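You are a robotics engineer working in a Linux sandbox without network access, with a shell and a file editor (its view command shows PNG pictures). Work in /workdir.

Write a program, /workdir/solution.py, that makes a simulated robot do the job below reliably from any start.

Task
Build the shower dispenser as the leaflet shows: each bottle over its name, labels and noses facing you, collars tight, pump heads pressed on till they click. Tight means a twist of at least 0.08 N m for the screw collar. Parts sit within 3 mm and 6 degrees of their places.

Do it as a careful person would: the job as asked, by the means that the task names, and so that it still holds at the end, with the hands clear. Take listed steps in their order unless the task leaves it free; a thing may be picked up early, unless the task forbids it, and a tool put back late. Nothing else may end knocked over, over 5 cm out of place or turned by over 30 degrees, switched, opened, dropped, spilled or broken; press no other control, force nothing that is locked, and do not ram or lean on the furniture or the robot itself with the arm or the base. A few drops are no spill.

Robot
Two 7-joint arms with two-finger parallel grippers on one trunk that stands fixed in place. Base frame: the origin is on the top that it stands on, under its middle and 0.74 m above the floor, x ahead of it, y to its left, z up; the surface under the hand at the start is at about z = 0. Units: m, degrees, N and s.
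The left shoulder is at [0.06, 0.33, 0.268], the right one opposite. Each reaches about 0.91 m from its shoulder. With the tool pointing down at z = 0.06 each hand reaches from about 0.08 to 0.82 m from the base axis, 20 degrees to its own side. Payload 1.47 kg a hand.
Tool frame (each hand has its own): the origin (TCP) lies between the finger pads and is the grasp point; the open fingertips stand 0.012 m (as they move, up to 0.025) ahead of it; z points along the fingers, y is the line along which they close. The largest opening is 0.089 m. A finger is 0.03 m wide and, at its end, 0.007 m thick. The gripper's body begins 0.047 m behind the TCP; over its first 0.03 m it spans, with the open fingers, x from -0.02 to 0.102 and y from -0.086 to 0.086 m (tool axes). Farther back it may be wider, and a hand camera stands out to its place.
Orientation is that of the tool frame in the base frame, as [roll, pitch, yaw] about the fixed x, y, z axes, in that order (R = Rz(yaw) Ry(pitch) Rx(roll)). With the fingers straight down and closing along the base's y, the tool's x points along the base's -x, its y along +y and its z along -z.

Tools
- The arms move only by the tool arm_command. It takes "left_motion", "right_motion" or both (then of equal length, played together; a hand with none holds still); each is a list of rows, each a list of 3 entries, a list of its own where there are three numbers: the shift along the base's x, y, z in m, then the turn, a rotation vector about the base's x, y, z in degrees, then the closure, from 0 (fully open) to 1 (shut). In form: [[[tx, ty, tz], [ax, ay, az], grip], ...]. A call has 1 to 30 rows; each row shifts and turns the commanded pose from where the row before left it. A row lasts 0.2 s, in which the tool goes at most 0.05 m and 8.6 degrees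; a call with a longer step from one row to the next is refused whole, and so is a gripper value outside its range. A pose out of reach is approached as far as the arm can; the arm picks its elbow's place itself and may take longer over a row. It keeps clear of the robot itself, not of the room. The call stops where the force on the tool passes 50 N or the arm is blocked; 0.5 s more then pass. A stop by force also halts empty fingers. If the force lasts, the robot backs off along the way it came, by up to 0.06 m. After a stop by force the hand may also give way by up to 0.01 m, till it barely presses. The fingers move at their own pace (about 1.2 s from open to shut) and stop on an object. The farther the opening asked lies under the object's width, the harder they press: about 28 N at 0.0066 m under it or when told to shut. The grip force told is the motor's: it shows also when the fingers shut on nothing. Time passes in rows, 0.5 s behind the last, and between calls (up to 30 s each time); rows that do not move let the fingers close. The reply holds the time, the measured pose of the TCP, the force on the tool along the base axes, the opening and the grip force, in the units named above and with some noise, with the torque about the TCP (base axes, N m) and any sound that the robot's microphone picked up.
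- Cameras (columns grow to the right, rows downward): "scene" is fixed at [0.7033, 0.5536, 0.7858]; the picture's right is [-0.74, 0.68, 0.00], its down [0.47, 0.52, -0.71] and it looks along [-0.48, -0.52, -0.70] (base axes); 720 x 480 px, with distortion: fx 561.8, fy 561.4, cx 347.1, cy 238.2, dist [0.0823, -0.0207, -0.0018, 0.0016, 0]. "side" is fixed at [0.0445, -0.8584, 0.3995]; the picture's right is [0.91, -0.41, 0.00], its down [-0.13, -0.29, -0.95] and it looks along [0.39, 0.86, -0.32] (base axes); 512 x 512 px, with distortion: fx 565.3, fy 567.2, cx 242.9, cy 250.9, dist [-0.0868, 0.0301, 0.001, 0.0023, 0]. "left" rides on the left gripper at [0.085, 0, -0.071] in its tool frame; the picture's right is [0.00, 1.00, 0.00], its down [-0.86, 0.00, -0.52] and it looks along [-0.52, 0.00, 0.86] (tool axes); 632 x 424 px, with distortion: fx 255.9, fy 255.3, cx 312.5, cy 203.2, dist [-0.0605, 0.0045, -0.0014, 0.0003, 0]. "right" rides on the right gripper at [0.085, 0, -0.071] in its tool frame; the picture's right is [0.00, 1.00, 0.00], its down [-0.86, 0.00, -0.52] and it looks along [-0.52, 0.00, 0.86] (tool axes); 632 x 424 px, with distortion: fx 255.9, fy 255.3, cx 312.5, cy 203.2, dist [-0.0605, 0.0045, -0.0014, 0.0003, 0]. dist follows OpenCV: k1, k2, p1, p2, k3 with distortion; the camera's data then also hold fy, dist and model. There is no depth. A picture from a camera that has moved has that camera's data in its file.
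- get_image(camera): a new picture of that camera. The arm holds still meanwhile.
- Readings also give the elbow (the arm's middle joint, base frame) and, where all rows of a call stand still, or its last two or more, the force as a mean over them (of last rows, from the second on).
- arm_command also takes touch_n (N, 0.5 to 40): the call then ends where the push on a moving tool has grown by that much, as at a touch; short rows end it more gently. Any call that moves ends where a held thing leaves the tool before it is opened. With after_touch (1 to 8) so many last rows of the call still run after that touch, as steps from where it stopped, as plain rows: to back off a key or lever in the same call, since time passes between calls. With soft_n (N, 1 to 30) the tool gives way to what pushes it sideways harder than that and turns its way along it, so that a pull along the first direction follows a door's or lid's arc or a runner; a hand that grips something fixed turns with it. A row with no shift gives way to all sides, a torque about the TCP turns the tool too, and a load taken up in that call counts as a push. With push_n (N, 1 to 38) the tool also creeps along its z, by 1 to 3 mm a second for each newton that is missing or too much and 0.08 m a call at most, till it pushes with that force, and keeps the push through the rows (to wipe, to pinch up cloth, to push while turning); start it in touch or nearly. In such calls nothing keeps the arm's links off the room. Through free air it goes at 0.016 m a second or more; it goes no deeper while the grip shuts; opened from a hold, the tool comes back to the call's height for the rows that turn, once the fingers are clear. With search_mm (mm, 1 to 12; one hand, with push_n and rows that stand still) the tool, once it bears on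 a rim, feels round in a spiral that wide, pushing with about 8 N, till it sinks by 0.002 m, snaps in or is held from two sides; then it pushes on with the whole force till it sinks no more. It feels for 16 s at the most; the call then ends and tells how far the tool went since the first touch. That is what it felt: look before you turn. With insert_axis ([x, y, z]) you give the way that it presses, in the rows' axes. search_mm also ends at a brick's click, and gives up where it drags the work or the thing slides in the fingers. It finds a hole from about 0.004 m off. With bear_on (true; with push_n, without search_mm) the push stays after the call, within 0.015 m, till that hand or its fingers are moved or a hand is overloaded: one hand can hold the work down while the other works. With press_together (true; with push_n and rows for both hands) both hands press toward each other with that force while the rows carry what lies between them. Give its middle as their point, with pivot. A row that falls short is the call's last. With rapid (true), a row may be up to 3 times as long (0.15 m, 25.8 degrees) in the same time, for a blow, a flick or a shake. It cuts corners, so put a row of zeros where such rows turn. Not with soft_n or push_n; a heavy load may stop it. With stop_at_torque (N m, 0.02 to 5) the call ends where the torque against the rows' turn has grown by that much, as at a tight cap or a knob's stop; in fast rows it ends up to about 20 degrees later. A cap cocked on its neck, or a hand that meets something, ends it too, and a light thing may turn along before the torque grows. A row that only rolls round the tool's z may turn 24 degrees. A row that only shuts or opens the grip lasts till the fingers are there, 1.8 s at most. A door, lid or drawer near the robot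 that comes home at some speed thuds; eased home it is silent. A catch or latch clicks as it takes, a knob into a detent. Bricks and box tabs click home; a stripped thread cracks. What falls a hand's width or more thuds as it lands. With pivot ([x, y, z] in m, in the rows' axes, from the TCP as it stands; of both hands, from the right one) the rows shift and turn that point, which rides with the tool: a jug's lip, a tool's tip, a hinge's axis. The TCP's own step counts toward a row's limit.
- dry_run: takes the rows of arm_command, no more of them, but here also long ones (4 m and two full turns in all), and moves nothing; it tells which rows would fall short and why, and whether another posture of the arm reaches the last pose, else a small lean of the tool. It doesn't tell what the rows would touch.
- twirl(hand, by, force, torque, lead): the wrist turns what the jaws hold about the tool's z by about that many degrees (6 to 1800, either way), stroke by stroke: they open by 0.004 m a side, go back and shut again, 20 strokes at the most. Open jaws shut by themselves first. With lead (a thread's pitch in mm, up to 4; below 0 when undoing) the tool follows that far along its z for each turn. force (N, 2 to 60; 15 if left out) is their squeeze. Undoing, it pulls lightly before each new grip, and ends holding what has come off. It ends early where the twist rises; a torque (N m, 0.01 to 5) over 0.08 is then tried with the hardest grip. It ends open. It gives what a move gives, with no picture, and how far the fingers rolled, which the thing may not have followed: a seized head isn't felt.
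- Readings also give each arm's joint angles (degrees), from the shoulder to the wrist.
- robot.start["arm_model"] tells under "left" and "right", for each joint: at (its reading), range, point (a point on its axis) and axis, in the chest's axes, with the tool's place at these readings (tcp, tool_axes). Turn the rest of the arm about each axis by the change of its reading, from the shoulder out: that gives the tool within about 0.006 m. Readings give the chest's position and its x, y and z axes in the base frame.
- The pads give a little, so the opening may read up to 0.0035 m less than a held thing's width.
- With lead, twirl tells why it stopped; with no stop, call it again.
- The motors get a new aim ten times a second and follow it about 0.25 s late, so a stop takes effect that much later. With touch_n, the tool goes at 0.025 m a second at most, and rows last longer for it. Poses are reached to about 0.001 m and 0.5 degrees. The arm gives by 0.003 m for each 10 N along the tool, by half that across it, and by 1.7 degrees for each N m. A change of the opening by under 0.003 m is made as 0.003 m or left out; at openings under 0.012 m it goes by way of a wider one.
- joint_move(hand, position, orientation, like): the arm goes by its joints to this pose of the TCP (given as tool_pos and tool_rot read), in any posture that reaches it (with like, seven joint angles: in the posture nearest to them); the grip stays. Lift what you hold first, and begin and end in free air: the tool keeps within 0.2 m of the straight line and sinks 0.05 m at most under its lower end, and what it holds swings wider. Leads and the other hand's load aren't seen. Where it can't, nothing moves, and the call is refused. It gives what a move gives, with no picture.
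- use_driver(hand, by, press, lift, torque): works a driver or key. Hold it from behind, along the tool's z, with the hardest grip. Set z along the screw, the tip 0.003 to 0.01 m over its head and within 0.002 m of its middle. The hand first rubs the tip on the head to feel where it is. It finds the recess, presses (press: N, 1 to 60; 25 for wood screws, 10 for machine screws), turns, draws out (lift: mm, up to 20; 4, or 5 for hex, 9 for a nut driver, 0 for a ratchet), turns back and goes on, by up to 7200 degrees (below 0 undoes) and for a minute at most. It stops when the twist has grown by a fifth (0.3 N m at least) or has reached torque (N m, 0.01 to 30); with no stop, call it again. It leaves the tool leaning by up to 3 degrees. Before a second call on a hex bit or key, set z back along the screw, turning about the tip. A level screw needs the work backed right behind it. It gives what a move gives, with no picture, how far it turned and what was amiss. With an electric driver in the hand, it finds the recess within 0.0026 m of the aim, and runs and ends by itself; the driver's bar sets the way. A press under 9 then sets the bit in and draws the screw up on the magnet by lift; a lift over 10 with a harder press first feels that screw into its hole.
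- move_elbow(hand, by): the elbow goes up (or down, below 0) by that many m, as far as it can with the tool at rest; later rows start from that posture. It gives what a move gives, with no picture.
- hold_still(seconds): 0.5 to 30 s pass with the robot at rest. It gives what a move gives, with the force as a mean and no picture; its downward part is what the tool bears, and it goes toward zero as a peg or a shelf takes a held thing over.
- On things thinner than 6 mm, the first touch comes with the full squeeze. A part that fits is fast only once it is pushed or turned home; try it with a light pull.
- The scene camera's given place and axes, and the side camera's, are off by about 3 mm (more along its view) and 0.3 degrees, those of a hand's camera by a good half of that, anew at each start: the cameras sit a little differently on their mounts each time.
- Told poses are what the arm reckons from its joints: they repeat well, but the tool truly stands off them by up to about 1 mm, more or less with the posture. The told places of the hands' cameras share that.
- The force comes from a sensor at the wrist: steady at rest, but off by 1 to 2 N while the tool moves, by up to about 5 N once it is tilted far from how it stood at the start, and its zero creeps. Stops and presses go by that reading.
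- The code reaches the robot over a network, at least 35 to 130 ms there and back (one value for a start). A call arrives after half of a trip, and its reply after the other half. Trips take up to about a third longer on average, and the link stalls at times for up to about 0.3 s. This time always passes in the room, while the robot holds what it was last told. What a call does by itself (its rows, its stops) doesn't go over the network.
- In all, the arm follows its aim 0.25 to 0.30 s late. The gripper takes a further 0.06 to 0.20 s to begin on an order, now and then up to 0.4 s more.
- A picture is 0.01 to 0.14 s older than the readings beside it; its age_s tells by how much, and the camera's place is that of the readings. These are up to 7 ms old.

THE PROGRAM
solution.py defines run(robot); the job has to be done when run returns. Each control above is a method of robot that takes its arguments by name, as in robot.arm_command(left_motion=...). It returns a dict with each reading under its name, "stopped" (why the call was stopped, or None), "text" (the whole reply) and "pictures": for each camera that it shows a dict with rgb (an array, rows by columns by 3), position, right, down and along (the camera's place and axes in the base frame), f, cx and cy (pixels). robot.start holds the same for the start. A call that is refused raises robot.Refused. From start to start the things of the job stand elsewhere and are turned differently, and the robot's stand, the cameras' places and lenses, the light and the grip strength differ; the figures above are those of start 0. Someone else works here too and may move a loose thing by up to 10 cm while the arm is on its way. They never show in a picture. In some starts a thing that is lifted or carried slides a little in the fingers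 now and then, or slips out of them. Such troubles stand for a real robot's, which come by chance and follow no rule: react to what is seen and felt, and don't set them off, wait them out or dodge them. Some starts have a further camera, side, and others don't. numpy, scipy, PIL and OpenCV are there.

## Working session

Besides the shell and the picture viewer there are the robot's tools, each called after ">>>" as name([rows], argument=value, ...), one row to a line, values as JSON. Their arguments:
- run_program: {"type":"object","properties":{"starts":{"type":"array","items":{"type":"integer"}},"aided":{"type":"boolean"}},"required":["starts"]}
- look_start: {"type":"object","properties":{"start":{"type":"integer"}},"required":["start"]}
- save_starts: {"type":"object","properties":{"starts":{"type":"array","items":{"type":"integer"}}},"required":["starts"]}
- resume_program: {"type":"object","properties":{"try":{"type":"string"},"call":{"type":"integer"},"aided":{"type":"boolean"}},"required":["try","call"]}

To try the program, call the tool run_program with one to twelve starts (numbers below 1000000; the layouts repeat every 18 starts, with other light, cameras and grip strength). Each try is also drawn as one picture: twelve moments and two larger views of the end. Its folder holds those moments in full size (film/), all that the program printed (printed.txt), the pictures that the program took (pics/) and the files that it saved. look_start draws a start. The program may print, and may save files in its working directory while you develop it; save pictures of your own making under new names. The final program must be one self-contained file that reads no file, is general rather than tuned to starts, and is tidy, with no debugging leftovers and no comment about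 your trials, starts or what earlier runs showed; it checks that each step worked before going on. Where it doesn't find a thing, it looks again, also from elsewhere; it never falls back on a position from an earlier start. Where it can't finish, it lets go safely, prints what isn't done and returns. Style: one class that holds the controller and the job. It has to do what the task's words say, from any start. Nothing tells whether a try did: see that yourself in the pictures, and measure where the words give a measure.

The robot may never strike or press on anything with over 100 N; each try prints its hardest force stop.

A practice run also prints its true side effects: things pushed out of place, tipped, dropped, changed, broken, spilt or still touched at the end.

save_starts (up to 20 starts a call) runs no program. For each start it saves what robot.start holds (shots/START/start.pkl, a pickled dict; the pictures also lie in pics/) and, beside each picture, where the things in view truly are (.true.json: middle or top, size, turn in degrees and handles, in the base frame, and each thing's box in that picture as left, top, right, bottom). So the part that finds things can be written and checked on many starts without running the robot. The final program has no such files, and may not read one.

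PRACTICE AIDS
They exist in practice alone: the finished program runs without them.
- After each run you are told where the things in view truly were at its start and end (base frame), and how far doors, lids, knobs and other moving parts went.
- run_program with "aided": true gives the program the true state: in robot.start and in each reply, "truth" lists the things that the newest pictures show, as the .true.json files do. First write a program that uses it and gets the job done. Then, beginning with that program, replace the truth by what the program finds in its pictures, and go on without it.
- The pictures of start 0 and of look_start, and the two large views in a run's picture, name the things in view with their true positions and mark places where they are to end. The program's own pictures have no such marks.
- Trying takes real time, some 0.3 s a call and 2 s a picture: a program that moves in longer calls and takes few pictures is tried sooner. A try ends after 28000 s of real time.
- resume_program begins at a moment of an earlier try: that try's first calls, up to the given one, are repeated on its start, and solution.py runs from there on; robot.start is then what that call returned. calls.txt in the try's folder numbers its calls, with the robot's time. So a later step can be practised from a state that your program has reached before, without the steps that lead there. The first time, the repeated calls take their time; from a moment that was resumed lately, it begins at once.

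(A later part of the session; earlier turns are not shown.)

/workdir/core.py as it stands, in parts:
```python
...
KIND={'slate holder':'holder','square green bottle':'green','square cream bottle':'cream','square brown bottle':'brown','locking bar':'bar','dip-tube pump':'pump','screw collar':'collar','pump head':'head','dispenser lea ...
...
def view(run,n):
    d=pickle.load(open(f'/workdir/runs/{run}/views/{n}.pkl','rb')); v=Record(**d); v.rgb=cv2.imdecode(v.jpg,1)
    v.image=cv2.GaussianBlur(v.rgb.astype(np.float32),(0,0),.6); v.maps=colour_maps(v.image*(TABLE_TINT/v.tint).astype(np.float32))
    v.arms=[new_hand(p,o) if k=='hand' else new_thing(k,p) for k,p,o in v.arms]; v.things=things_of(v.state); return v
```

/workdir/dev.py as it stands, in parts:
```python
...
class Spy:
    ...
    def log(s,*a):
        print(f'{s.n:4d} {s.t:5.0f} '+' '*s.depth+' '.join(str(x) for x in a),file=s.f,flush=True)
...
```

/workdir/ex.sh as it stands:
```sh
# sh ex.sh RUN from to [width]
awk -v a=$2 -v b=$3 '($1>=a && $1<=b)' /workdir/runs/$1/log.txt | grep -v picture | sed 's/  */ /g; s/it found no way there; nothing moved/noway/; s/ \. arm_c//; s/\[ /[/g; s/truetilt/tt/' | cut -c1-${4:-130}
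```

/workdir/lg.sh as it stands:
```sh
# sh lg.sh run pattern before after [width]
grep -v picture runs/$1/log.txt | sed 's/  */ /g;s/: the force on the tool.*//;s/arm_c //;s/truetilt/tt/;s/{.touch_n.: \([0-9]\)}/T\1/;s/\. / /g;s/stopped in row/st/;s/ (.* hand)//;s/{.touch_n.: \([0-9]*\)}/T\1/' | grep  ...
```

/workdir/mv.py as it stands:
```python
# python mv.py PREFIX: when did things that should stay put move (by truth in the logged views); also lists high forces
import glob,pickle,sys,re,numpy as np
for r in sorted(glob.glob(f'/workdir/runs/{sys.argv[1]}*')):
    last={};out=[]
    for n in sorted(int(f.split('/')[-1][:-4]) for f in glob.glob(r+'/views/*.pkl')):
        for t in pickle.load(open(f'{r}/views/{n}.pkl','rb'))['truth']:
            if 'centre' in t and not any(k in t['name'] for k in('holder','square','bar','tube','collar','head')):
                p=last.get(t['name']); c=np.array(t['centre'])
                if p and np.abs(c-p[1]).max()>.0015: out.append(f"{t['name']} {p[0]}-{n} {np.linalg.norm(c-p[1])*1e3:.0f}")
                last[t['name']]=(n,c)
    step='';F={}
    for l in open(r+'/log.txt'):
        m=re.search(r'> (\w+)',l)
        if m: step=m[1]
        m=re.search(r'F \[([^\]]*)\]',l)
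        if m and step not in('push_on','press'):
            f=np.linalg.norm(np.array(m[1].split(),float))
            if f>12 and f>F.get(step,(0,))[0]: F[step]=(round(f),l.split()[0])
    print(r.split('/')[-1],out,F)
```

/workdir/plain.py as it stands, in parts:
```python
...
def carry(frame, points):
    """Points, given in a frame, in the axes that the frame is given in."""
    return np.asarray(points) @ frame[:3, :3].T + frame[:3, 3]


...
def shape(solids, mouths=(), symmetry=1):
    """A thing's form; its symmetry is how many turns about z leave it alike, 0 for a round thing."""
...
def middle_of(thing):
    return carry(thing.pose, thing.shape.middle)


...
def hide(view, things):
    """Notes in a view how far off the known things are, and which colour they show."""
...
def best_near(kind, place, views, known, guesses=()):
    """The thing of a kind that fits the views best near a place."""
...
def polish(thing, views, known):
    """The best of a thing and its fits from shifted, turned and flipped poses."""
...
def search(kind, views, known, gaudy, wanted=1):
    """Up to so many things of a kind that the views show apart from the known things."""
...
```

>>> run_program(starts=[149,159,160,161,162,163,164,165,166,167,168,169], aided=true)

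```text
start 149: the program ran to its end; ended at 1674 s after 742 calls; force stops 0; side effects: none; picture: runs/026_start149/film.png
truly, at the start (base frame, m): slate holder middle [0.281, -0.005, 0.068], turned 29.0 degrees; square green bottle middle [0.441, 0.278, 0.068], turned 21.0 degrees; square cream bottle middle [0.351, 0.411, 0.076], turned -90.0 degrees; square brown bottle middle [0.441, 0.423, 0.068], turned -17.0 degrees; locking bar middle [0.265, 0.326, 0.02], turned -90.0 degrees; dip-tube pump middle [0.39, -0.175, 0.088], turned -90.0 degrees; dip-tube pump middle [0.39, -0.23, 0.088], turned -90.0 degrees; dip-tube pump middle [0.39, -0.285, 0.088], turned -90.0 degrees; screw collar middle [0.32, -0.175, 0.019], turned -90.0 degrees; pump head middle [0.252, -0.175, 0.019], turned -90.0 degrees; screw collar middle [0.32, -0.23, 0.019], turned -90.0 degrees; pump head middle [0.252, -0.23, 0.019], turned -90.0 degrees; screw collar middle [0.334, -0.303, 0.019], turned 140.0 degrees; pump head middle [0.199, -0.337, 0.009], turned -98.0 degrees; pump board middle [0.32, -0.23, 0.065], turned -90.0 degrees; dispenser leaflet middle [0.552, -0.035, 0.133], turned -85.0 degrees
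truly, at the end (base frame, m): slate holder middle [0.307, 0.041, 0.068], turned -90.0 degrees; square green bottle middle [0.307, 0.107, 0.082], turned -88.0 degrees; square cream bottle middle [0.307, 0.041, 0.082], turned -89.0 degrees; square brown bottle middle [0.309, -0.026, 0.082], turned -90.0 degrees; locking bar middle [0.308, 0.041, 0.125], turned 90.0 degrees; dip-tube pump middle [0.306, 0.107, 0.107], turned 6.0 degrees; dip-tube pump middle [0.307, 0.041, 0.107], turned -9.0 degrees; dip-tube pump middle [0.309, -0.025, 0.107], turned -171.0 degrees; screw collar middle [0.307, 0.107, 0.143], turned -131.0 degrees; pump head middle [0.291, 0.106, 0.184], turned -89.0 degrees; screw collar middle [0.307, 0.041, 0.143], turned -86.0 degrees; pump head middle [0.291, 0.041, 0.184], turned -90.0 degrees; screw collar middle [0.309, -0.026, 0.143], turned 7.0 degrees; pump head middle [0.293, -0.025, 0.183], turned -91.0 degrees; bottle board middle [0.31, 0.326, 0.008], turned -90.0 degrees
The dispenser is built.

start 159: the program ran to its end; ended at 1771 s after 787 calls; force stops 0; side effects: none; picture: runs/026_start159/film.png
truly, at the start (base frame, m): slate holder middle [0.242, 0.046, 0.068], turned -89.0 degrees; square green bottle middle [0.379, 0.314, 0.068], turned 17.0 degrees; square cream bottle middle [0.385, 0.402, 0.068], turned 48.0 degrees; square brown bottle middle [0.326, 0.218, 0.076], turned 90.0 degrees; locking bar middle [0.215, 0.34, 0.02], turned -90.0 degrees; dip-tube pump middle [0.34, -0.175, 0.088], turned -90.0 degrees; dip-tube pump middle [0.34, -0.23, 0.088], turned -90.0 degrees; dip-tube pump middle [0.34, -0.285, 0.088], turned -90.0 degrees; screw collar middle [0.294, -0.142, 0.019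], turned 157.0 degrees; pump head middle [0.201, -0.139, 0.019], turned -145.0 degrees; screw collar middle [0.376, -0.329, 0.016], turned 94.0 degrees; pump head middle [0.363, -0.125, 0.011], turned -98.0 degrees; screw collar middle [0.208, -0.253, 0.019], turned -102.0 degrees; pump head middle [0.228, -0.308, 0.019], turned -171.0 degrees; dispenser leaflet middle [0.511, 0.027, 0.133], turned -91.0 degrees; pump board middle [0.27, -0.23, 0.065], turned -90.0 degrees
truly, at the end (base frame, m): slate holder middle [0.242, 0.046, 0.068], turned -89.0 degrees; square green bottle middle [0.241, 0.112, 0.082], turned -88.0 degrees; square cream bottle middle [0.241, 0.047, 0.082], turned -89.0 degrees; square brown bottle middle [0.243, -0.02, 0.082], turned -89.0 degrees; locking bar middle [0.242, 0.046, 0.125], turned 91.0 degrees; dip-tube pump middle [0.24, 0.111, 0.107], turned 163.0 degrees; dip-tube pump middle [0.242, 0.046, 0.107], turned -3.0 degrees; dip-tube pump middle [0.243, -0.02, 0.107], turned -151.0 degrees; screw collar middle [0.241, 0.112, 0.143], turned -47.0 degrees; pump head middle [0.225, 0.111, 0.184], turned -89.0 degrees; screw collar middle [0.241, 0.047, 0.143], turned 158.0 degrees; pump head middle [0.226, 0.046, 0.184], turned -87.0 degrees; screw collar middle [0.243, -0.02, 0.143], turned -177.0 degrees; pump head middle [0.227, -0.02, 0.184], turned -89.0 degrees; bottle board middle [0.26, 0.34, 0.008], turned -90.0 degrees
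Trouble: the pump slipped out of the right hand.
Trouble: the right hand didn't get hold of a collar.
The dispenser is built.

start 160: the program ran to its end; ended at 1542 s after 660 calls; force stops 0; side effects: none; picture: runs/026_start160/film.png
truly, at the start (base frame, m): slate holder middle [0.229, 0.096, 0.068], turned -148.0 degrees; square green bottle middle [0.377, 0.476, 0.068], turned 132.0 degrees; square cream bottle middle [0.387, 0.365, 0.068], turned 179.0 degrees; square brown bottle middle [0.275, 0.358, 0.076], turned -80.0 degrees; locking bar middle [0.213, 0.395, 0.02], turned -89.0 degrees; dip-tube pump middle [0.34, -0.125, 0.088], turned -90.0 degrees; dip-tube pump middle [0.34, -0.18, 0.088], turned -90.0 degrees; dip-tube pump middle [0.34, -0.235, 0.088], turned -90.0 degrees; screw collar middle [0.223, -0.126, 0.019], turned 180.0 degrees; pump head middle [0.264, -0.056, 0.011], turned -87.0 degrees; screw collar middle [0.27, -0.18, 0.019], turned -90.0 degrees; pump head middle [0.202, -0.18, 0.019], turned -90.0 degrees; screw collar middle [0.173, -0.248, 0.019], turned -34.0 degrees; pump head middle [0.243, -0.299, 0.011], turned -1.0 degrees; dispenser leaflet middle [0.509, 0.054, 0.133], turned -94.0 degrees; pump board middle [0.27, -0.18, 0.065], turned -90.0 degrees
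truly, at the end (base frame, m): slate holder middle [0.299, 0.126, 0.068], turned -90.0 degrees; square green bottle middle [0.298, 0.192, 0.082], turned -90.0 degrees; square cream bottle middle [0.299, 0.126, 0.082], turned -90.0 degrees; square brown bottle middle [0.299, 0.059, 0.082], turned -89.0 degrees; locking bar middle [0.299, 0.126, 0.125], turned 91.0 degrees; dip-tube pump middle [0.298, 0.192, 0.107], turned 0.0 degrees; dip-tube pump middle [0.299, 0.125, 0.107], turned -77.0 degrees; dip-tube pump middle [0.299, 0.059, 0.107], turned -3.0 degrees; screw collar middle [0.298, 0.192, 0.143], turned -86.0 degrees; pump head middle [0.282, 0.192, 0.184], turned -90.0 degrees; screw collar middle [0.299, 0.126, 0.143], turned -47.0 degrees; pump head middle [0.283, 0.125, 0.184], turned -89.0 degrees; screw collar middle [0.299, 0.059, 0.143], turned -133.0 degrees; pump head middle [0.284, 0.058, 0.184], turned -88.0 degrees; bottle board middle [0.258, 0.396, 0.008], turned -89.0 degrees
The dispenser is built.

start 161: the program ran to its end; ended at 1436 s after 625 calls; force stops 0; side effects: none; picture: runs/026_start161/film.png
truly, at the start (base frame, m): slate holder middle [0.376, -0.01, 0.068], turned -63.0 degrees; square green bottle middle [0.487, 0.312, 0.068], turned -93.0 degrees; square cream bottle middle [0.43, 0.197, 0.076], turned -50.0 degrees; square brown bottle middle [0.389, 0.314, 0.076], turned 119.0 degrees; locking bar middle [0.315, 0.29, 0.02], turned -90.0 degrees; dip-tube pump middle [0.44, -0.225, 0.088], turned -90.0 degrees; dip-tube pump middle [0.44, -0.28, 0.088], turned -90.0 degrees; dip-tube pump middle [0.44, -0.335, 0.088], turned -90.0 degrees; screw collar middle [0.37, -0.225, 0.019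], turned -90.0 degrees; pump head middle [0.307, -0.192, 0.019], turned -103.0 degrees; screw collar middle [0.37, -0.28, 0.019], turned -90.0 degrees; pump head middle [0.281, -0.266, 0.019], turned 111.0 degrees; screw collar middle [0.381, -0.382, 0.017], turned -113.0 degrees; pump head middle [0.299, -0.431, 0.011], turned -87.0 degrees; pump board middle [0.37, -0.28, 0.065], turned -90.0 degrees; dispenser leaflet middle [0.597, -0.044, 0.133], turned -88.0 degrees
truly, at the end (base frame, m): slate holder middle [0.331, 0.005, 0.068], turned -90.0 degrees; square green bottle middle [0.33, 0.071, 0.082], turned -90.0 degrees; square cream bottle middle [0.331, 0.005, 0.082], turned -89.0 degrees; square brown bottle middle [0.332, -0.062, 0.082], turned -89.0 degrees; locking bar middle [0.332, 0.004, 0.125], turned -89.0 degrees; dip-tube pump middle [0.329, 0.071, 0.107], turned 115.0 degrees; dip-tube pump middle [0.331, 0.005, 0.107], turned 84.0 degrees; dip-tube pump middle [0.331, -0.061, 0.107], turned 50.0 degrees; screw collar middle [0.33, 0.071, 0.143], turned -46.0 degrees; pump head middle [0.313, 0.071, 0.184], turned -90.0 degrees; screw collar middle [0.331, 0.005, 0.143], turned -47.0 degrees; pump head middle [0.315, 0.005, 0.184], turned -89.0 degrees; screw collar middle [0.332, -0.062, 0.143], turned -22.0 degrees; pump head middle [0.316, -0.061, 0.184], turned -90.0 degrees
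The dispenser is built.

start 162: the program ran to its end; ended at 1425 s after 610 calls; force stops 0; side effects: none; picture: runs/026_start162/film.png
truly, at the start (base frame, m): slate holder middle [0.345, -0.038, 0.068], turned 179.0 degrees; square green bottle middle [0.402, 0.181, 0.076], turned -54.0 degrees; square cream bottle middle [0.487, 0.262, 0.068], turned -161.0 degrees; square brown bottle middle [0.378, 0.37, 0.076], turned -62.0 degrees; locking bar middle [0.305, 0.29, 0.02], turned -91.0 degrees; dip-tube pump middle [0.44, -0.225, 0.088], turned -90.0 degrees; dip-tube pump middle [0.44, -0.28, 0.088], turned -90.0 degrees; dip-tube pump middle [0.44, -0.335, 0.088], turned -90.0 degrees; screw collar middle [0.382, -0.194, 0.019], turned -151.0 degrees; pump head middle [0.302, -0.225, 0.019], turned -90.0 degrees; screw collar middle [0.377, -0.29, 0.019], turned 87.0 degrees; pump head middle [0.308, -0.298, 0.019], turned 53.0 degrees; screw collar middle [0.377, -0.355, 0.019], turned 168.0 degrees; pump head middle [0.281, -0.397, 0.011], turned -17.0 degrees; pump board middle [0.37, -0.28, 0.065], turned -90.0 degrees; dispenser leaflet middle [0.618, -0.016, 0.133], turned -92.0 degrees
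truly, at the end (base frame, m): slate holder middle [0.285, 0.009, 0.068], turned -89.0 degrees; square green bottle middle [0.284, 0.075, 0.082], turned -89.0 degrees; square cream bottle middle [0.286, 0.009, 0.082], turned -88.0 degrees; square brown bottle middle [0.286, -0.057, 0.082], turned -88.0 degrees; locking bar middle [0.285, 0.009, 0.125], turned 91.0 degrees; dip-tube pump middle [0.284, 0.075, 0.107], turned -34.0 degrees; dip-tube pump middle [0.286, 0.008, 0.107], turned -150.0 degrees; dip-tube pump middle [0.286, -0.056, 0.107], turned 64.0 degrees; screw collar middle [0.284, 0.075, 0.143], turned -13.0 degrees; pump head middle [0.269, 0.075, 0.184], turned -90.0 degrees; screw collar middle [0.286, 0.009, 0.143], turned 55.0 degrees; pump head middle [0.27, 0.008, 0.184], turned -89.0 degrees; screw collar middle [0.286, -0.057, 0.143], turned 137.0 degrees; pump head middle [0.271, -0.057, 0.184], turned -89.0 degrees
The dispenser is built.

start 163: the program ran to its end; ended at 1482 s after 648 calls; force stops 0; side effects: none; picture: runs/026_start163/film.png
truly, at the start (base frame, m): slate holder middle [0.281, 0.089, 0.068], turned -86.0 degrees; square green bottle middle [0.384, 0.456, 0.068], turned 43.0 degrees; square cream bottle middle [0.3, 0.475, 0.076], turned -90.0 degrees; square brown bottle middle [0.316, 0.294, 0.076], turned 107.0 degrees; locking bar middle [0.215, 0.39, 0.02], turned -90.0 degrees; dip-tube pump middle [0.34, -0.125, 0.088], turned -90.0 degrees; dip-tube pump middle [0.34, -0.18, 0.088], turned -90.0 degrees; dip-tube pump middle [0.34, -0.235, 0.088], turned -90.0 degrees; screw collar middle [0.262, -0.076, 0.016], turned 171.0 degrees; pump head middle [0.202, -0.125, 0.019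], turned -90.0 degrees; screw collar middle [0.27, -0.18, 0.019], turned -90.0 degrees; pump head middle [0.191, -0.06, 0.01], turned 173.0 degrees; screw collar middle [0.278, -0.267, 0.019], turned 14.0 degrees; pump head middle [0.182, -0.244, 0.019], turned 142.0 degrees; dispenser leaflet middle [0.504, 0.066, 0.133], turned -87.0 degrees; pump board middle [0.27, -0.18, 0.065], turned -90.0 degrees
truly, at the end (base frame, m): slate holder middle [0.308, 0.104, 0.068], turned -90.0 degrees; square green bottle middle [0.309, 0.17, 0.082], turned -90.0 degrees; square cream bottle middle [0.309, 0.103, 0.082], turned -91.0 degrees; square brown bottle middle [0.308, 0.038, 0.082], turned -90.0 degrees; locking bar middle [0.308, 0.104, 0.125], turned -90.0 degrees; dip-tube pump middle [0.308, 0.17, 0.107], turned -9.0 degrees; dip-tube pump middle [0.308, 0.103, 0.107], turned -10.0 degrees; dip-tube pump middle [0.307, 0.038, 0.107], turned 169.0 degrees; screw collar middle [0.309, 0.17, 0.143], turned 112.0 degrees; pump head middle [0.293, 0.103, 0.184], turned -90.0 degrees; screw collar middle [0.309, 0.103, 0.143], turned -82.0 degrees; pump head middle [0.292, 0.17, 0.184], turned -90.0 degrees; screw collar middle [0.308, 0.038, 0.143], turned -108.0 degrees; pump head middle [0.291, 0.038, 0.184], turned -89.0 degrees; bottle board middle [0.26, 0.39, 0.008], turned -90.0 degrees
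Trouble: the bar slipped out of the left hand.
The dispenser is built.

start 164: the program ran to its end; ended at 2130 s after 992 calls; force stops 0; side effects: none; picture: runs/026_start164/film.png
truly, at the start (base frame, m): slate holder middle [0.262, -0.01, 0.068], turned -42.0 degrees; square green bottle middle [0.394, 0.261, 0.068], turned -129.0 degrees; square cream bottle middle [0.278, 0.205, 0.076], turned -22.0 degrees; square brown bottle middle [0.289, 0.315, 0.076], turned -84.0 degrees; locking bar middle [0.204, 0.306, 0.02], turned -84.0 degrees; dip-tube pump middle [0.34, -0.225, 0.088], turned -90.0 degrees; dip-tube pump middle [0.34, -0.28, 0.088], turned -90.0 degrees; dip-tube pump middle [0.34, -0.335, 0.088], turned -90.0 degrees; screw collar middle [0.27, -0.225, 0.019], turned -90.0 degrees; pump head middle [0.191, -0.221, 0.019], turned -73.0 degrees; screw collar middle [0.27, -0.28, 0.019], turned -90.0 degrees; pump head middle [0.202, -0.28, 0.019], turned -90.0 degrees; screw collar middle [0.264, -0.356, 0.019], turned -112.0 degrees; pump head middle [0.202, -0.335, 0.019], turned -90.0 degrees; dispenser leaflet middle [0.519, -0.052, 0.133], turned -90.0 degrees; pump board middle [0.27, -0.28, 0.065], turned -90.0 degrees
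truly, at the end (base frame, m): slate holder middle [0.314, 0.005, 0.068], turned -90.0 degrees; square green bottle middle [0.314, 0.071, 0.082], turned -91.0 degrees; square cream bottle middle [0.314, 0.005, 0.082], turned -89.0 degrees; square brown bottle middle [0.314, -0.062, 0.082], turned -89.0 degrees; locking bar middle [0.314, 0.005, 0.125], turned -90.0 degrees; dip-tube pump middle [0.314, 0.071, 0.107], turned -20.0 degrees; dip-tube pump middle [0.315, 0.005, 0.107], turned -11.0 degrees; dip-tube pump middle [0.314, -0.061, 0.107], turned 169.0 degrees; screw collar middle [0.314, 0.071, 0.143], turned -44.0 degrees; pump head middle [0.298, -0.061, 0.184], turned -90.0 degrees; screw collar middle [0.314, 0.005, 0.143], turned 157.0 degrees; pump head middle [0.298, 0.071, 0.184], turned -90.0 degrees; screw collar middle [0.314, -0.062, 0.143], turned -12.0 degrees; pump head middle [0.299, 0.005, 0.184], turned -90.0 degrees; bottle board middle [0.249, 0.311, 0.008], turned -84.0 degrees; pump board middle [0.27, -0.28, 0.065], turned -90.0 degrees
Trouble: the left arm finds no free way.
Trouble: a head isn't where it seemed to be.
Trouble: a head isn't where it seemed to be.
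Trouble: a head isn't where it seemed to be.
Trouble: a head isn't where it seemed to be.
Trouble: the head slipped out of the right hand.
The dispenser is built.

start 165: the program ran to its end; ended at 1632 s after 689 calls; force stops 0; side effects: none; picture: runs/026_start165/film.png
truly, at the start (base frame, m): slate holder middle [0.253, 0.003, 0.068], turned -85.0 degrees; square green bottle middle [0.291, 0.3, 0.076], turned -23.0 degrees; square cream bottle middle [0.286, 0.379, 0.076], turned 149.0 degrees; square brown bottle middle [0.393, 0.349, 0.068], turned 125.0 degrees; locking bar middle [0.215, 0.29, 0.02], turned -90.0 degrees; dip-tube pump middle [0.34, -0.225, 0.088], turned -90.0 degrees; dip-tube pump middle [0.34, -0.28, 0.088], turned -90.0 degrees; dip-tube pump middle [0.34, -0.335, 0.088], turned -90.0 degrees; screw collar middle [0.266, -0.179, 0.017], turned -151.0 degrees; pump head middle [0.202, -0.225, 0.019], turned -90.0 degrees; screw collar middle [0.27, -0.28, 0.019], turned -90.0 degrees; pump head middle [0.202, -0.28, 0.019], turned -90.0 degrees; screw collar middle [0.281, -0.334, 0.019], turned 57.0 degrees; pump head middle [0.176, -0.362, 0.019], turned -99.0 degrees; dispenser leaflet middle [0.506, -0.012, 0.133], turned -93.0 degrees; pump board middle [0.27, -0.28, 0.065], turned -90.0 degrees
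truly, at the end (base frame, m): slate holder middle [0.293, 0.018, 0.068], turned -90.0 degrees; square green bottle middle [0.294, 0.084, 0.082], turned -90.0 degrees; square cream bottle middle [0.294, 0.019, 0.082], turned -90.0 degrees; square brown bottle middle [0.293, -0.048, 0.082], turned -90.0 degrees; locking bar middle [0.293, 0.018, 0.125], turned 89.0 degrees; dip-tube pump middle [0.294, 0.084, 0.107], turned -13.0 degrees; dip-tube pump middle [0.294, 0.018, 0.107], turned -15.0 degrees; dip-tube pump middle [0.292, -0.048, 0.107], turned 176.0 degrees; screw collar middle [0.293, -0.048, 0.143], turned -163.0 degrees; pump head middle [0.279, 0.084, 0.184], turned -90.0 degrees; screw collar middle [0.294, 0.084, 0.143], turned -46.0 degrees; pump head middle [0.277, -0.048, 0.184], turned -91.0 degrees; screw collar middle [0.294, 0.019, 0.143], turned 99.0 degrees; pump head middle [0.278, 0.018, 0.184], turned -91.0 degrees; pump board middle [0.27, -0.28, 0.065], turned -90.0 degrees
The dispenser is built.

start 166: the program ran to its end; ended at 1495 s after 680 calls; force stops 0; side effects: none; picture: runs/026_start166/film.png
truly, at the start (base frame, m): slate holder middle [0.371, -0.07, 0.068], turned -77.0 degrees; square green bottle middle [0.377, 0.132, 0.076], turned 77.0 degrees; square cream bottle middle [0.457, 0.287, 0.023], turned -27.0 degrees; square brown bottle middle [0.442, 0.214, 0.068], turned 10.0 degrees; locking bar middle [0.265, 0.24, 0.02], turned -90.0 degrees; dip-tube pump middle [0.39, -0.275, 0.088], turned -90.0 degrees; dip-tube pump middle [0.39, -0.33, 0.088], turned -90.0 degrees; dip-tube pump middle [0.39, -0.385, 0.088], turned -90.0 degrees; screw collar middle [0.338, -0.245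, 0.019], turned 77.0 degrees; pump head middle [0.265, -0.17, 0.011], turned 6.0 degrees; screw collar middle [0.32, -0.33, 0.019], turned -90.0 degrees; pump head middle [0.245, -0.351, 0.019], turned -117.0 degrees; screw collar middle [0.262, -0.436, 0.016], turned 163.0 degrees; pump head middle [0.17, -0.23, 0.011], turned -5.0 degrees; dispenser leaflet middle [0.571, -0.078, 0.133], turned -91.0 degrees; yellow t-shirt middle [0.556, -0.491, 0.031], its own corners (two of the hem, then the upper outer ends) [[0.524, -0.503, 0.009], [0.55, -0.51, 0.001], [0.614, -0.578, 0.001], [0.529, -0.392, 0.002]], the middle of its top edge [0.6, -0.475, 0.002], 22% lying open
truly, at the end (base frame, m): slate holder middle [0.371, -0.053, 0.068], turned -90.0 degrees; square green bottle middle [0.371, 0.013, 0.082], turned -90.0 degrees; square cream bottle middle [0.371, -0.053, 0.082], turned -91.0 degrees; square brown bottle middle [0.371, -0.12, 0.082], turned -90.0 degrees; locking bar middle [0.371, -0.053, 0.125], turned 90.0 degrees; dip-tube pump middle [0.372, 0.014, 0.107], turned -32.0 degrees; dip-tube pump middle [0.371, -0.054, 0.107], turned 49.0 degrees; dip-tube pump middle [0.371, -0.12, 0.107], turned -45.0 degrees; screw collar middle [0.371, 0.013, 0.143], turned 104.0 degrees; pump head middle [0.356, 0.014, 0.183], turned -91.0 degrees; screw collar middle [0.371, -0.053, 0.143], turned -50.0 degrees; pump head middle [0.355, -0.053, 0.184], turned -90.0 degrees; screw collar middle [0.371, -0.12, 0.143], turned -103.0 degrees; pump head middle [0.356, -0.12, 0.184], turned -90.0 degrees; pump board middle [0.32, -0.33, 0.065], turned -90.0 degrees
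The dispenser is built.

start 167: the program ran to its end; ended at 1607 s after 730 calls; force stops 0; side effects: none; picture: runs/026_start167/film.png
truly, at the start (base frame, m): slate holder middle [0.281, -0.005, 0.068], turned 29.0 degrees; square green bottle middle [0.441, 0.278, 0.068], turned 21.0 degrees; square cream bottle middle [0.351, 0.411, 0.076], turned -90.0 degrees; square brown bottle middle [0.441, 0.423, 0.068], turned -17.0 degrees; locking bar middle [0.265, 0.326, 0.02], turned -90.0 degrees; dip-tube pump middle [0.39, -0.175, 0.088], turned -90.0 degrees; dip-tube pump middle [0.39, -0.23, 0.088], turned -90.0 degrees; dip-tube pump middle [0.39, -0.285, 0.088], turned -90.0 degrees; screw collar middle [0.32, -0.175, 0.019], turned -90.0 degrees; pump head middle [0.252, -0.175, 0.019], turned -90.0 degrees; screw collar middle [0.32, -0.23, 0.019], turned -90.0 degrees; pump head middle [0.252, -0.23, 0.019], turned -90.0 degrees; screw collar middle [0.334, -0.303, 0.019], turned 140.0 degrees; pump head middle [0.199, -0.337, 0.009], turned -98.0 degrees; dispenser leaflet middle [0.552, -0.035, 0.133], turned -85.0 degrees; pump board middle [0.32, -0.23, 0.065], turned -90.0 degrees
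truly, at the end (base frame, m): slate holder middle [0.308, 0.04, 0.068], turned -89.0 degrees; square green bottle middle [0.307, 0.107, 0.082], turned -89.0 degrees; square cream bottle middle [0.308, 0.041, 0.082], turned -90.0 degrees; square brown bottle middle [0.309, -0.027, 0.082], turned -90.0 degrees; locking bar middle [0.308, 0.04, 0.125], turned 91.0 degrees; dip-tube pump middle [0.307, 0.106, 0.107], turned 10.0 degrees; dip-tube pump middle [0.308, 0.041, 0.107], turned -154.0 degrees; dip-tube pump middle [0.309, -0.026, 0.107], turned 18.0 degrees; screw collar middle [0.307, 0.107, 0.143], turned -90.0 degrees; pump head middle [0.292, 0.106, 0.184], turned -89.0 degrees; screw collar middle [0.308, 0.041, 0.143], turned -88.0 degrees; pump head middle [0.292, 0.042, 0.184], turned -91.0 degrees; screw collar middle [0.309, -0.027, 0.143], turned 8.0 degrees; pump head middle [0.293, -0.026, 0.184], turned -91.0 degrees; bottle board middle [0.31, 0.326, 0.008], turned -90.0 degrees
Trouble: the hands can't pass the head over.
The dispenser is built.

start 168: the program ran to its end; ended at 1529 s after 698 calls; force stops 0; side effects: none; picture: runs/026_start168/film.png
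truly, at the start (base frame, m): slate holder middle [0.348, -0.059, 0.068], turned -11.0 degrees; square green bottle middle [0.382, 0.271, 0.076], turned -178.0 degrees; square cream bottle middle [0.483, 0.326, 0.068], turned 161.0 degrees; square brown bottle middle [0.514, 0.222, 0.023], turned -96.0 degrees; locking bar middle [0.315, 0.24, 0.02], turned -90.0 degrees; dip-tube pump middle [0.44, -0.275, 0.088], turned -90.0 degrees; dip-tube pump middle [0.44, -0.33, 0.088], turned -90.0 degrees; dip-tube pump middle [0.44, -0.385, 0.088], turned -90.0 degrees; screw collar middle [0.325, -0.224, 0.016], turned 40.0 degrees; pump head middle [0.302, -0.275, 0.019], turned -90.0 degrees; screw collar middle [0.37, -0.33, 0.019], turned -90.0 degrees; pump head middle [0.221, -0.344, 0.011], turned 15.0 degrees; screw collar middle [0.392, -0.432, 0.017], turned 128.0 degrees; pump head middle [0.289, -0.395, 0.019], turned -177.0 degrees; yellow t-shirt middle [0.606, -0.492, 0.031], its own corners (two of the hem, then the upper outer ends) [[0.574, -0.503, 0.009], [0.6, -0.51, 0.001], [0.664, -0.578, 0.001], [0.579, -0.392, 0.002]], the middle of its top edge [0.649, -0.475, 0.002], 22% lying open; pump board middle [0.37, -0.33, 0.065], turned -90.0 degrees
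truly, at the end (base frame, m): slate holder middle [0.398, -0.044, 0.068], turned -90.0 degrees; square green bottle middle [0.399, 0.023, 0.082], turned -90.0 degrees; square cream bottle middle [0.399, -0.044, 0.082], turned -89.0 degrees; square brown bottle middle [0.399, -0.11, 0.082], turned -89.0 degrees; locking bar middle [0.398, -0.044, 0.125], turned 90.0 degrees; dip-tube pump middle [0.399, 0.023, 0.107], turned 43.0 degrees; dip-tube pump middle [0.399, -0.044, 0.107], turned -51.0 degrees; dip-tube pump middle [0.398, -0.11, 0.107], turned 102.0 degrees; screw collar middle [0.399, 0.023, 0.143], turned -38.0 degrees; pump head middle [0.384, 0.023, 0.183], turned -90.0 degrees; screw collar middle [0.399, -0.044, 0.143], turned -77.0 degrees; pump head middle [0.382, -0.11, 0.184], turned -90.0 degrees; screw collar middle [0.399, -0.11, 0.143], turned 100.0 degrees; pump head middle [0.383, -0.044, 0.184], turned -90.0 degrees
The dispenser is built.

start 169: the program ran to its end; ended at 1803 s after 838 calls; force stops 0; side effects: none; picture: runs/026_start169/film.png
truly, at the start (base frame, m): slate holder middle [0.305, 0.047, 0.068], turned 100.0 degrees; square green bottle middle [0.327, 0.233, 0.076], turned 102.0 degrees; square cream bottle middle [0.3, 0.425, 0.076], turned -90.0 degrees; square brown bottle middle [0.395, 0.311, 0.068], turned -64.0 degrees; locking bar middle [0.215, 0.34, 0.02], turned -90.0 degrees; dip-tube pump middle [0.34, -0.175, 0.088], turned -90.0 degrees; dip-tube pump middle [0.34, -0.23, 0.088], turned -90.0 degrees; dip-tube pump middle [0.34, -0.285, 0.088], turned -90.0 degrees; screw collar middle [0.27, -0.175, 0.019], turned -90.0 degrees; pump head middle [0.195, -0.158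, 0.019], turned -79.0 degrees; screw collar middle [0.27, -0.23, 0.019], turned -90.0 degrees; pump head middle [0.202, -0.23, 0.019], turned -90.0 degrees; screw collar middle [0.291, -0.301, 0.019], turned -30.0 degrees; pump head middle [0.202, -0.285, 0.019], turned -90.0 degrees; dispenser leaflet middle [0.512, 0.006, 0.133], turned -90.0 degrees; pump board middle [0.27, -0.23, 0.065], turned -90.0 degrees
truly, at the end (base frame, m): slate holder middle [0.317, 0.046, 0.068], turned -90.0 degrees; square green bottle middle [0.318, 0.112, 0.082], turned -89.0 degrees; square cream bottle middle [0.317, 0.046, 0.082], turned -89.0 degrees; square brown bottle middle [0.318, -0.02, 0.082], turned -91.0 degrees; locking bar middle [0.317, 0.046, 0.125], turned 90.0 degrees; dip-tube pump middle [0.317, 0.112, 0.107], turned 21.0 degrees; dip-tube pump middle [0.318, 0.046, 0.107], turned -156.0 degrees; dip-tube pump middle [0.318, -0.021, 0.107], turned 18.0 degrees; screw collar middle [0.318, 0.112, 0.143], turned -44.0 degrees; pump head middle [0.302, 0.112, 0.184], turned -90.0 degrees; screw collar middle [0.317, 0.046, 0.143], turned 135.0 degrees; pump head middle [0.302, -0.021, 0.184], turned -90.0 degrees; screw collar middle [0.318, -0.02, 0.143], turned 66.0 degrees; pump head middle [0.302, 0.045, 0.184], turned -88.0 degrees; bottle board middle [0.26, 0.34, 0.008], turned -90.0 degrees
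Trouble: the left arm finds no free way.
Trouble: the left arm finds no free way.
The dispenser is built.
```

```bash
cd /workdir; python mv.py 026; python mo.py 026; grep "!!\|adopt\|> take\|> set_down\|> hand_over\|< study" runs/026_start164/log.txt | awk '$1>30' | cut -c1-175 | tail -n +8 | head -60
```

```text
026_start149 [] {'slide_holder': (13, '64'), 'aim_nose': (30, '733')}
026_start159 ['yellow t-shirt 50-55 2', 'yellow t-shirt 55-84 10'] {}
026_start160 [] {'slide_holder': (16, '59')}
026_start161 [] {'slide_holder': (17, '55')}
026_start162 [] {}
026_start163 [] {'slide_holder': (12, '58')}
026_start164 [] {}
026_start165 [] {}
026_start166 [] {'aim_nose': (31, '549')}
026_start167 [] {'slide_holder': (13, '62')}
026_start168 [] {'aim_nose': (29, '562')}
026_start169 [] {'slide_holder': (13, '67')}
 163   428  > take brown [288.7 314.7  74.3] y-83.0 t0.0 q0.64 way(left fin=True open=0.070 cost=0.0 dir=[  0.   0. -10.])
 199   481  < study cpu2 bar [204.2 305.8  19. ] y-83.8 t0.0 q0.43 ERR [ 0.2 -0.2 -1. ] dy0.2 truetilt 0 
 199   481  > take bar [204.2 305.8  19. ] y-83.8 t0.0 q0.43 way(left fin=True open=0.064 cost=3.0 dir=[-5.   0.  -8.7])
 231   539  < study cpu3 pump [ 340.3 -224.5   87.2] y-130.4 t0.0 q0.49 ERR [ 0.3  0.5 -0.8] dy0.0 truetilt 0 
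 231   539  > take pump [ 340.3 -224.5   87.2] y-130.4 t0.0 q0.49 way(right fin=True open=0.038 cost=0.6 dir=[  0.   0. -10.])
 263   602  < study cpu2 pump [ 340.5 -279.7   87. ] y-134.3 t0.0 q0.49 ERR [ 0.5  0.3 -1. ] dy0.0 truetilt 0 
 263   602  > take pump [ 340.5 -279.7   87. ] y-134.3 t0.0 q0.49 way(right fin=True open=0.038 cost=0.6 dir=[  0.   0. -10.])
 297   669  < study cpu2 pump [ 340.6 -334.7   87.1] y-92.8 t0.0 q0.43 ERR [ 0.6  0.3 -0.9] dy0.0 truetilt 0 
 297   669  > take pump [ 340.6 -334.7   87.1] y-92.8 t0.0 q0.43 way(right fin=True open=0.038 cost=0.6 dir=[ -0.  -0. -10.])
 335   741  < study cpu2 collar [ 270.6 -224.2   18.5] y-76.5 t0.0 q0.42 ERR [ 0.6  0.8 -0.5] dy0.0 truetilt 0 
 335   741  > take collar [ 270.6 -224.2   18.5] y-76.5 t0.0 q0.42 way(right fin=True open=0.056 cost=3.2 dir=[ 3.   1.7 -9.4])
 386   905  < study cpu2 collar [ 270.6 -279.7   18. ] y-20.5 t0.0 q0.46 ERR [ 0.6  0.3 -1. ] dy0.0 truetilt 0 
 386   905  > take collar [ 270.6 -279.7   18. ] y-20.5 t0.0 q0.46 way(right fin=True open=0.038 cost=5.2 dir=[ 3.5 -3.5 -8.7])
 432  1069  < study cpu3 collar [ 264.5 -355.7   18.9] y94.9 t0.0 q0.49 ERR [ 0.5  0.3 -0.1] dy0.0 truetilt 0 
 432  1069  > take collar [ 264.5 -355.7   18.9] y94.9 t0.0 q0.49 way(right fin=True open=0.056 cost=4.0 dir=[ 4.8 -1.3 -8.7])
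 476  1220  < study cpu3 head [ 191.5 -220.2   17.4] y-72.6 t0.0 q0.40 ERR [ 0.5  0.8 -1.6] dy0.4 truetilt 0 
 476  1220  > take head [ 191.5 -220.2   17.4] y-72.6 t0.0 q0.40 way(left fin=True open=0.048 cost=5.6 dir=[  0.  -0. -10.])
 497  1254   !! take the left arm finds no free way
 530  1300   !! study a head isn't where it seemed to be
 557  1350   < adopt cpu0 head [ 203.5 -280.3   18.4] y-86.5 t4.5 q0.27 ERR [ 1.5 -0.3 -0.6] dy3.5 truetilt 0 
 565  1372   !! study a head isn't where it seemed to be
 592  1420   < adopt cpu0 head [ 203.1 -279.9   18.8] y-90.2 t1.5 q0.20 ERR [ 1.1  0.1 -0.2] dy-0.2 truetilt 0 
 600  1446   !! study a head isn't where it seemed to be
 627  1494   < adopt cpu0 head [ 203.5 -279.6   18.2] y-90.4 t2.7 q0.16 ERR [ 1.5  0.4 -0.8] dy-0.4 truetilt 0 
 635  1518   !! study a head isn't where it seemed to be
 662  1566   < adopt cpu0 head [ 203.1 -279.1   18.7] y-91.7 t0.6 q0.12 ERR [ 1.1  0.9 -0.3] dy-1.7 truetilt 0 
 670  1592  < study cpu5 head [ 203.4 -279.6   17.7] y-89.8 t0.0 q0.28 ERR [ 1.4  0.4 -1.3] dy0.2 truetilt 0 
 670  1592  > take head [ 203.4 -279.6   17.7] y-89.8 t0.0 q0.28 way(right fin=False open=0.048 cost=6.3 dir=[-2.2 -2.6 -9.4])
 679  1615  > set_down right
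 706  1658  < study cpu3 head [165.9 -55.1  10.2] y-79.4 t0.0 q0.68 ERR [-0.1 -0.1 -0.8] dy-0.4 truetilt 0 
 706  1658  > take head [165.9 -55.1  10.2] y-79.4 t0.0 q0.68 way(right fin=True open=0.048 cost=0.5 dir=[ -0.   0. -10.])
 772  1753  < study cpu2 head [ 203.3 -334.8   17.6] y-89.4 t0.0 q0.51 ERR [ 1.3  0.2 -1.4] dy0.6 truetilt 0 
 772  1753  > take head [ 203.3 -334.8   17.6] y-89.4 t0.0 q0.51 way(right fin=False open=0.048 cost=6.2 dir=[ 2.2 -2.6 -9.4])
 781  1773  > set_down right
 809  1826  < study cpu4 head [176.3 -38.6   9.8] y-162.4 t0.0 q0.81 ERR [ 0.3  0.4 -1.2] dy0.6 truetilt 0 
 809  1826  > take head [176.3 -38.6   9.8] y-162.4 t0.0 q0.81 way(right fin=True open=0.048 cost=0.5 dir=[  0.  -0. -10.])
 866  1907  < study cpu2 head [ 191.6 -220.2   17.6] y-72.5 t0.0 q0.41 ERR [ 0.6  0.8 -1.4] dy0.5 truetilt 0 
 866  1907  > take head [ 191.6 -220.2   17.6] y-72.5 t0.0 q0.41 way(right fin=True open=0.048 cost=4.3 dir=[ 0.6 -1.6 -9.8])
 877  1928   !! insert the head slipped out of the right hand
 905  1970   < adopt cpu0 head [ 123.4 -175.    22.6] y169.7 t86.6 q0.53 ERR [25.4 -2.  13.6] dy175.7 truetilt 90 
 917  2006  < study cpu3 head [  97.4 -172.2    7.1] y-6.6 t90.1 q0.51 ERR [-0.6  0.8 -1.9] dy-0.6 truetilt 90 
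 917  2006  > take head [  97.4 -172.2    7.1] y-6.6 t90.1 q0.51 way(right fin=False open=0.040 cost=7.0 dir=[ 9.5 -2.5  1.7])
 931  2037  > hand_over right
```

```bash
cd /workdir && sh lg.sh 026_start169 "no free way" 12 0 170 2; sh lg.sh 026_start167 "can't pass" 12 0 170 1
```

```text
 570 1385  joint l p [189.8 560.5 360.2] F [ 0 -0.2 -0.3] o 47.3 
 571 1387  joint l p [495.8 275.1 303.7] F [-0.2 0.2 -0.7] o 47.3 
 572 1387 REFUSED joint_move it found no way there; nothing moved
 573 1388  l p [495.9 276 330.1] F [-0.5 0 -0.5] o 47.3 
 574 1389  l p [495.8 276 329.9] F [-0.2 0.2 -0.4] o 47.3 
 575 1389 REFUSED joint_move it found no way there; nothing moved
 576 1391  joint l p [349.5 149.7 400.4] F [ 0.1 0.2 -0.4] o 47.3 
 577 1391 REFUSED joint_move it found no way there; nothing moved
 578 1394  joint l p [352.5 403.7 383.1] F [ 0 0 -0.4] o 47.3 
 579 1396  joint l p [189.4 559.4 360.3] F [-0.1 -0.1 -0.1] o 47.3 
 580 1399  joint l p [495 276.8 304 ] F [ 0 0.1 -0.1] o 47.3 
 581 1399 REFUSED joint_move it found no way there; nothing moved
 581 1399 !! take the left arm finds no free way
--
 718 1611  joint l p [190.2 560.3 360.1] F [-0.2 -0.4 -0.8] o 48.5 
 719 1614  joint l p [495.9 276.7 303.3] F [-0.1 -0.2 -0.5] o 48.5 
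 720 1614 REFUSED joint_move it found no way there; nothing moved
 721 1616  l p [495.6 275.6 330.1] F [ 0 -0.2 -0.7] o 48.5 
 722 1617  l p [495.6 275.7 330 ] F [ 0 -0.5 -0.8] o 48.5 
 723 1617 REFUSED joint_move it found no way there; nothing moved
 724 1619  joint l p [349.5 149.6 400.3] F [ 0 -0.2 -0.4] o 48.5 
 725 1619 REFUSED joint_move it found no way there; nothing moved
 726 1621  joint l p [352 405.4 383.4] F [ 0 -0.2 -0.3] o 48.5 
 727 1623  joint l p [189.2 559.6 359.7] F [-0.3 -0.3 -0.4] o 48.5 
 728 1626  joint l p [494.7 277.1 303.4] F [ 0.3 0 -0.6] o 48.5 
 729 1626 REFUSED joint_move it found no way there; nothing moved
 729 1626 !! take the left arm finds no free way
 608 1399 < study cpu2 head [ 339.9 -416.9 7.9] y57.9 t90.8 q0.75 ERR [-0.1 -0.9 -1.1] dy-4.1 tt 90 
 608 1399 < way_to_grip cpu1 way(right fin=False open=0.040 cost=6.4 dir=[-9.6 -2.6 -0.9])
 608 1399 > take head [ 339.9 -416.9 7.9] y57.9 t90.8 q0.75 way(right fin=False open=0.040 cost=6.4 dir=[-9.6 -2.6 -0.9])
 609 1404  r p [ 325.5 -433 91.9] F [-0.1 -0.4 -0.1] o 39.6 
 610 1408  joint r p [ 324.9 -431.9 104.9] F [ 0.1 0 -0.2] o 39.6 
 611 1408 < measure d [ 0 -0.2 -0 ] [ 0 -0 0.1] q0.73 head [ 339.9 -417 7.9] y58.1 t90.8 q0.75 ERR [-0.1 -1 -1.1] dy-3.9 tt 90
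 612 1409  r p [ 323.9 -430.9 94.1] F [ 0.1 0 -0.2] o 39.6 
 613 1415  r T5 p [ 320.2 -425.4 34.7] F [ 0.2 -0.1 0 ] o 39.6 
 614 1417  r p [ 320.2 -425.4 34.6] F [0.2 0.1 0.1] o 16.8 
 615 1418  r p [ 320.5 -425.6 46.7] F [ 0.1 0.1 -0.4] o 16.8 
 615 1418 > hand_over right
 616 1418 < check_load q0.84 d [0.3 0 0.1] [-0 0.4 -1.1] head [ 340.3 -417.2 20 ] y61.1 t90.4 q0.75 ERR [-0.7 -0.2 -1 ] dy-0.9 tt 90
 616 1418 !! hand_over the hands can't pass the head over
```

```bash
cd /workdir && sh ex.sh 026_start164 557 565 150; cat sv.py | head -20; python sv.py $(awk '$1>557 && $1<=565 && /picture/ {print "026_start164:"$1":head"}' runs/026_start164/log.txt)
```

```text
 557 1350 . joint r p [190.2 -559.3 360. ] F [0.3 0.4 -0.3] o 88.9 head pan, tilt: [-4.6, 63.2]
 557 1350 > find_things
 557 1350 < adopt cpu0 head [203.5 -280.3 18.4] y-86.5 t4.5 q0.27 ERR [1.5 -0.3 -0.6] dy3.5 tt 0 
 557 1350 < find_things cpu13 left [-0.5 0.4 -1.3] [-0.7 -0. 1. ] right [-0.3 -0.8 3.1] [-3.5 0. 0. ]
 557 1350 > do_step
 557 1350 > study head [203.5 -280.3 18.4] y-86.5 t4.5 q0.27
 558 1366 . joint r p [245.5 -294.5 169.6] F [0.5 0. -0.2] o 88.9 head pan, tilt: [-4.6, 63.2]
 559 1367 r p [245.7 -294.3 129.9] F [0.2 0.2 0.1] o 88.9 head pan, tilt: [-4.6, 63.2]
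 561 1369 . joint r p [246.3 -262.9 129.5] F [0.4 0.2 -0.1] o 88.9 head pan, tilt: [-4.6, 63.2]
 563 1370 r p [245.9 -263. 169.5] F [0.2 0.3 -0.3] o 88.9 head pan, tilt: [-4.6, 63.2]
 564 1372 . joint r p [218.2 -247.7 129.3] F [0.6 0.2 -0.2] o 88.9 head pan, tilt: [-4.6, 63.2]
 565 1372 !! study a head isn't where it seemed to be
 565 1372 > survey
# python sv.py RUN:N[:kind] ... : logged views with the outlines of the known things -> /tmp/plan.png
from core import *
import sys
ims=[]
for a in sys.argv[1:]:
    run,n,*k=a.split(':'); v=view(run,int(n)); im=np.ascontiguousarray(v.rgb[:,:,::-1])
    for t in v.things:
        if k and t.kind not in k: continue
        P,N,C=outline(t,v,[o for o in v.things if o is not t]+v.arms)
        for p in project(v,P): cv2.circle(im,(int(p[0]),int(p[1])),1,(255,0,255),-1)
    ims.append(cv2.resize(im[::-1,::-1],None,fx=.7,fy=.7,interpolation=cv2.INTER_AREA))
while len(ims)>3 and len(ims)%3: ims.append(ims[0]*0)
cv2.imwrite('/tmp/plan.png',np.vstack([np.hstack(ims[i:i+3]) for i in range(0,len(ims),3)]))
```

View /tmp/plan.png

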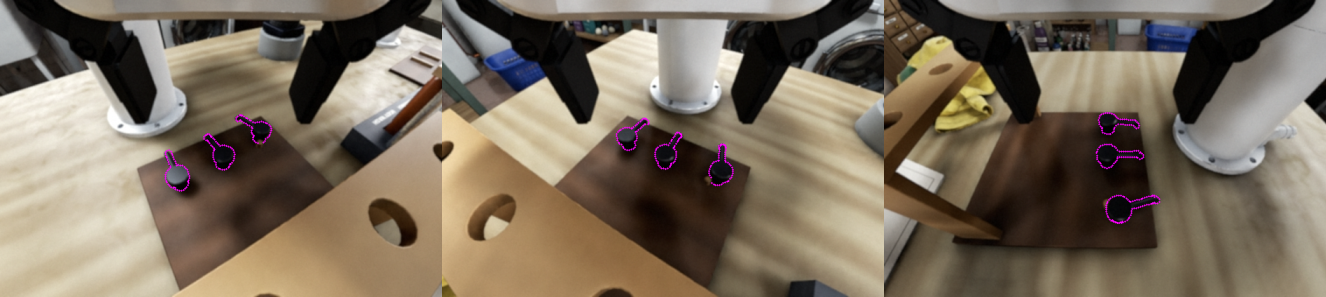

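```bash
cd /workdir && cat > ta.py <<'EOF'
from core import *
import glob,re
# close-view quality of every rejected candidate, and its distance from a true thing of that kind
for d in sorted(glob.glob('runs/02[0-6]_start*')+glob.glob('runs/019_start*')):
    run=d[5:]; L=open(d+'/log.txt').read().split('\n')
    for j,l in enumerate(L):
        if "isn't where it seemed" in l:
            i=max(k for k in range(j) if '> study' in L[k]); kind=L[i].split('> study ')[1].split()[0]
            p=np.array(re.search(r'\[(.*?)\]',L[i]).group(1).split(),float)*1e-3
            ns=[int(x.split()[0]) for x in L[i:j] if 'picture' in x][:3]
            try: V=[view(run,n) for n in ns]
            except Exception: continue
            T=V[0].things; P=min((t for t in T if t.kind==kind),key=lambda t:np.linalg.norm(middle_of(t)-p)); K=[t for t in T if t is not P]
            for v in V: hide(v,K)
            f=polish(best_near(kind,carry(P.pose,P.shape.solids[0].middle),V,K,[P.pose]),V,K)
            tr=[np.linalg.norm(np.array(o['centre'])-middle_of(f)) for v in V for o in v.truth if KIND.get(o['name'])==kind and 'centre' in o]
            print(run,ns[0],kind,p*1e3,'q%.2f'%f.quality,'moved %.0f'%(1e3*np.linalg.norm(middle_of(f)-p)),'true %.0f'%(1e3*min(tr or [9])),flush=True)
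EOF
timeout 570 python ta.py
```

```text
020_start113 376 collar [ 319.7 -229.8   19.3] q0.23 moved 1 true 1
022_start130 596 head [ 265.4 -169.4    9.5] q0.24 moved 1 true 1
023_start129 910 head [270.2  68.9  35.2] q0.24 moved 10 true 154
026_start164 525 head [ 203.2 -279.9   18.4] q0.25 moved 1 true 2
026_start164 560 head [ 203.5 -280.3   18.4] q0.26 moved 1 true 2
026_start164 595 head [ 203.1 -279.9   18.8] q0.25 moved 1 true 2
026_start164 630 head [ 203.5 -279.6   18.2] q0.23 moved 1 true 2
```

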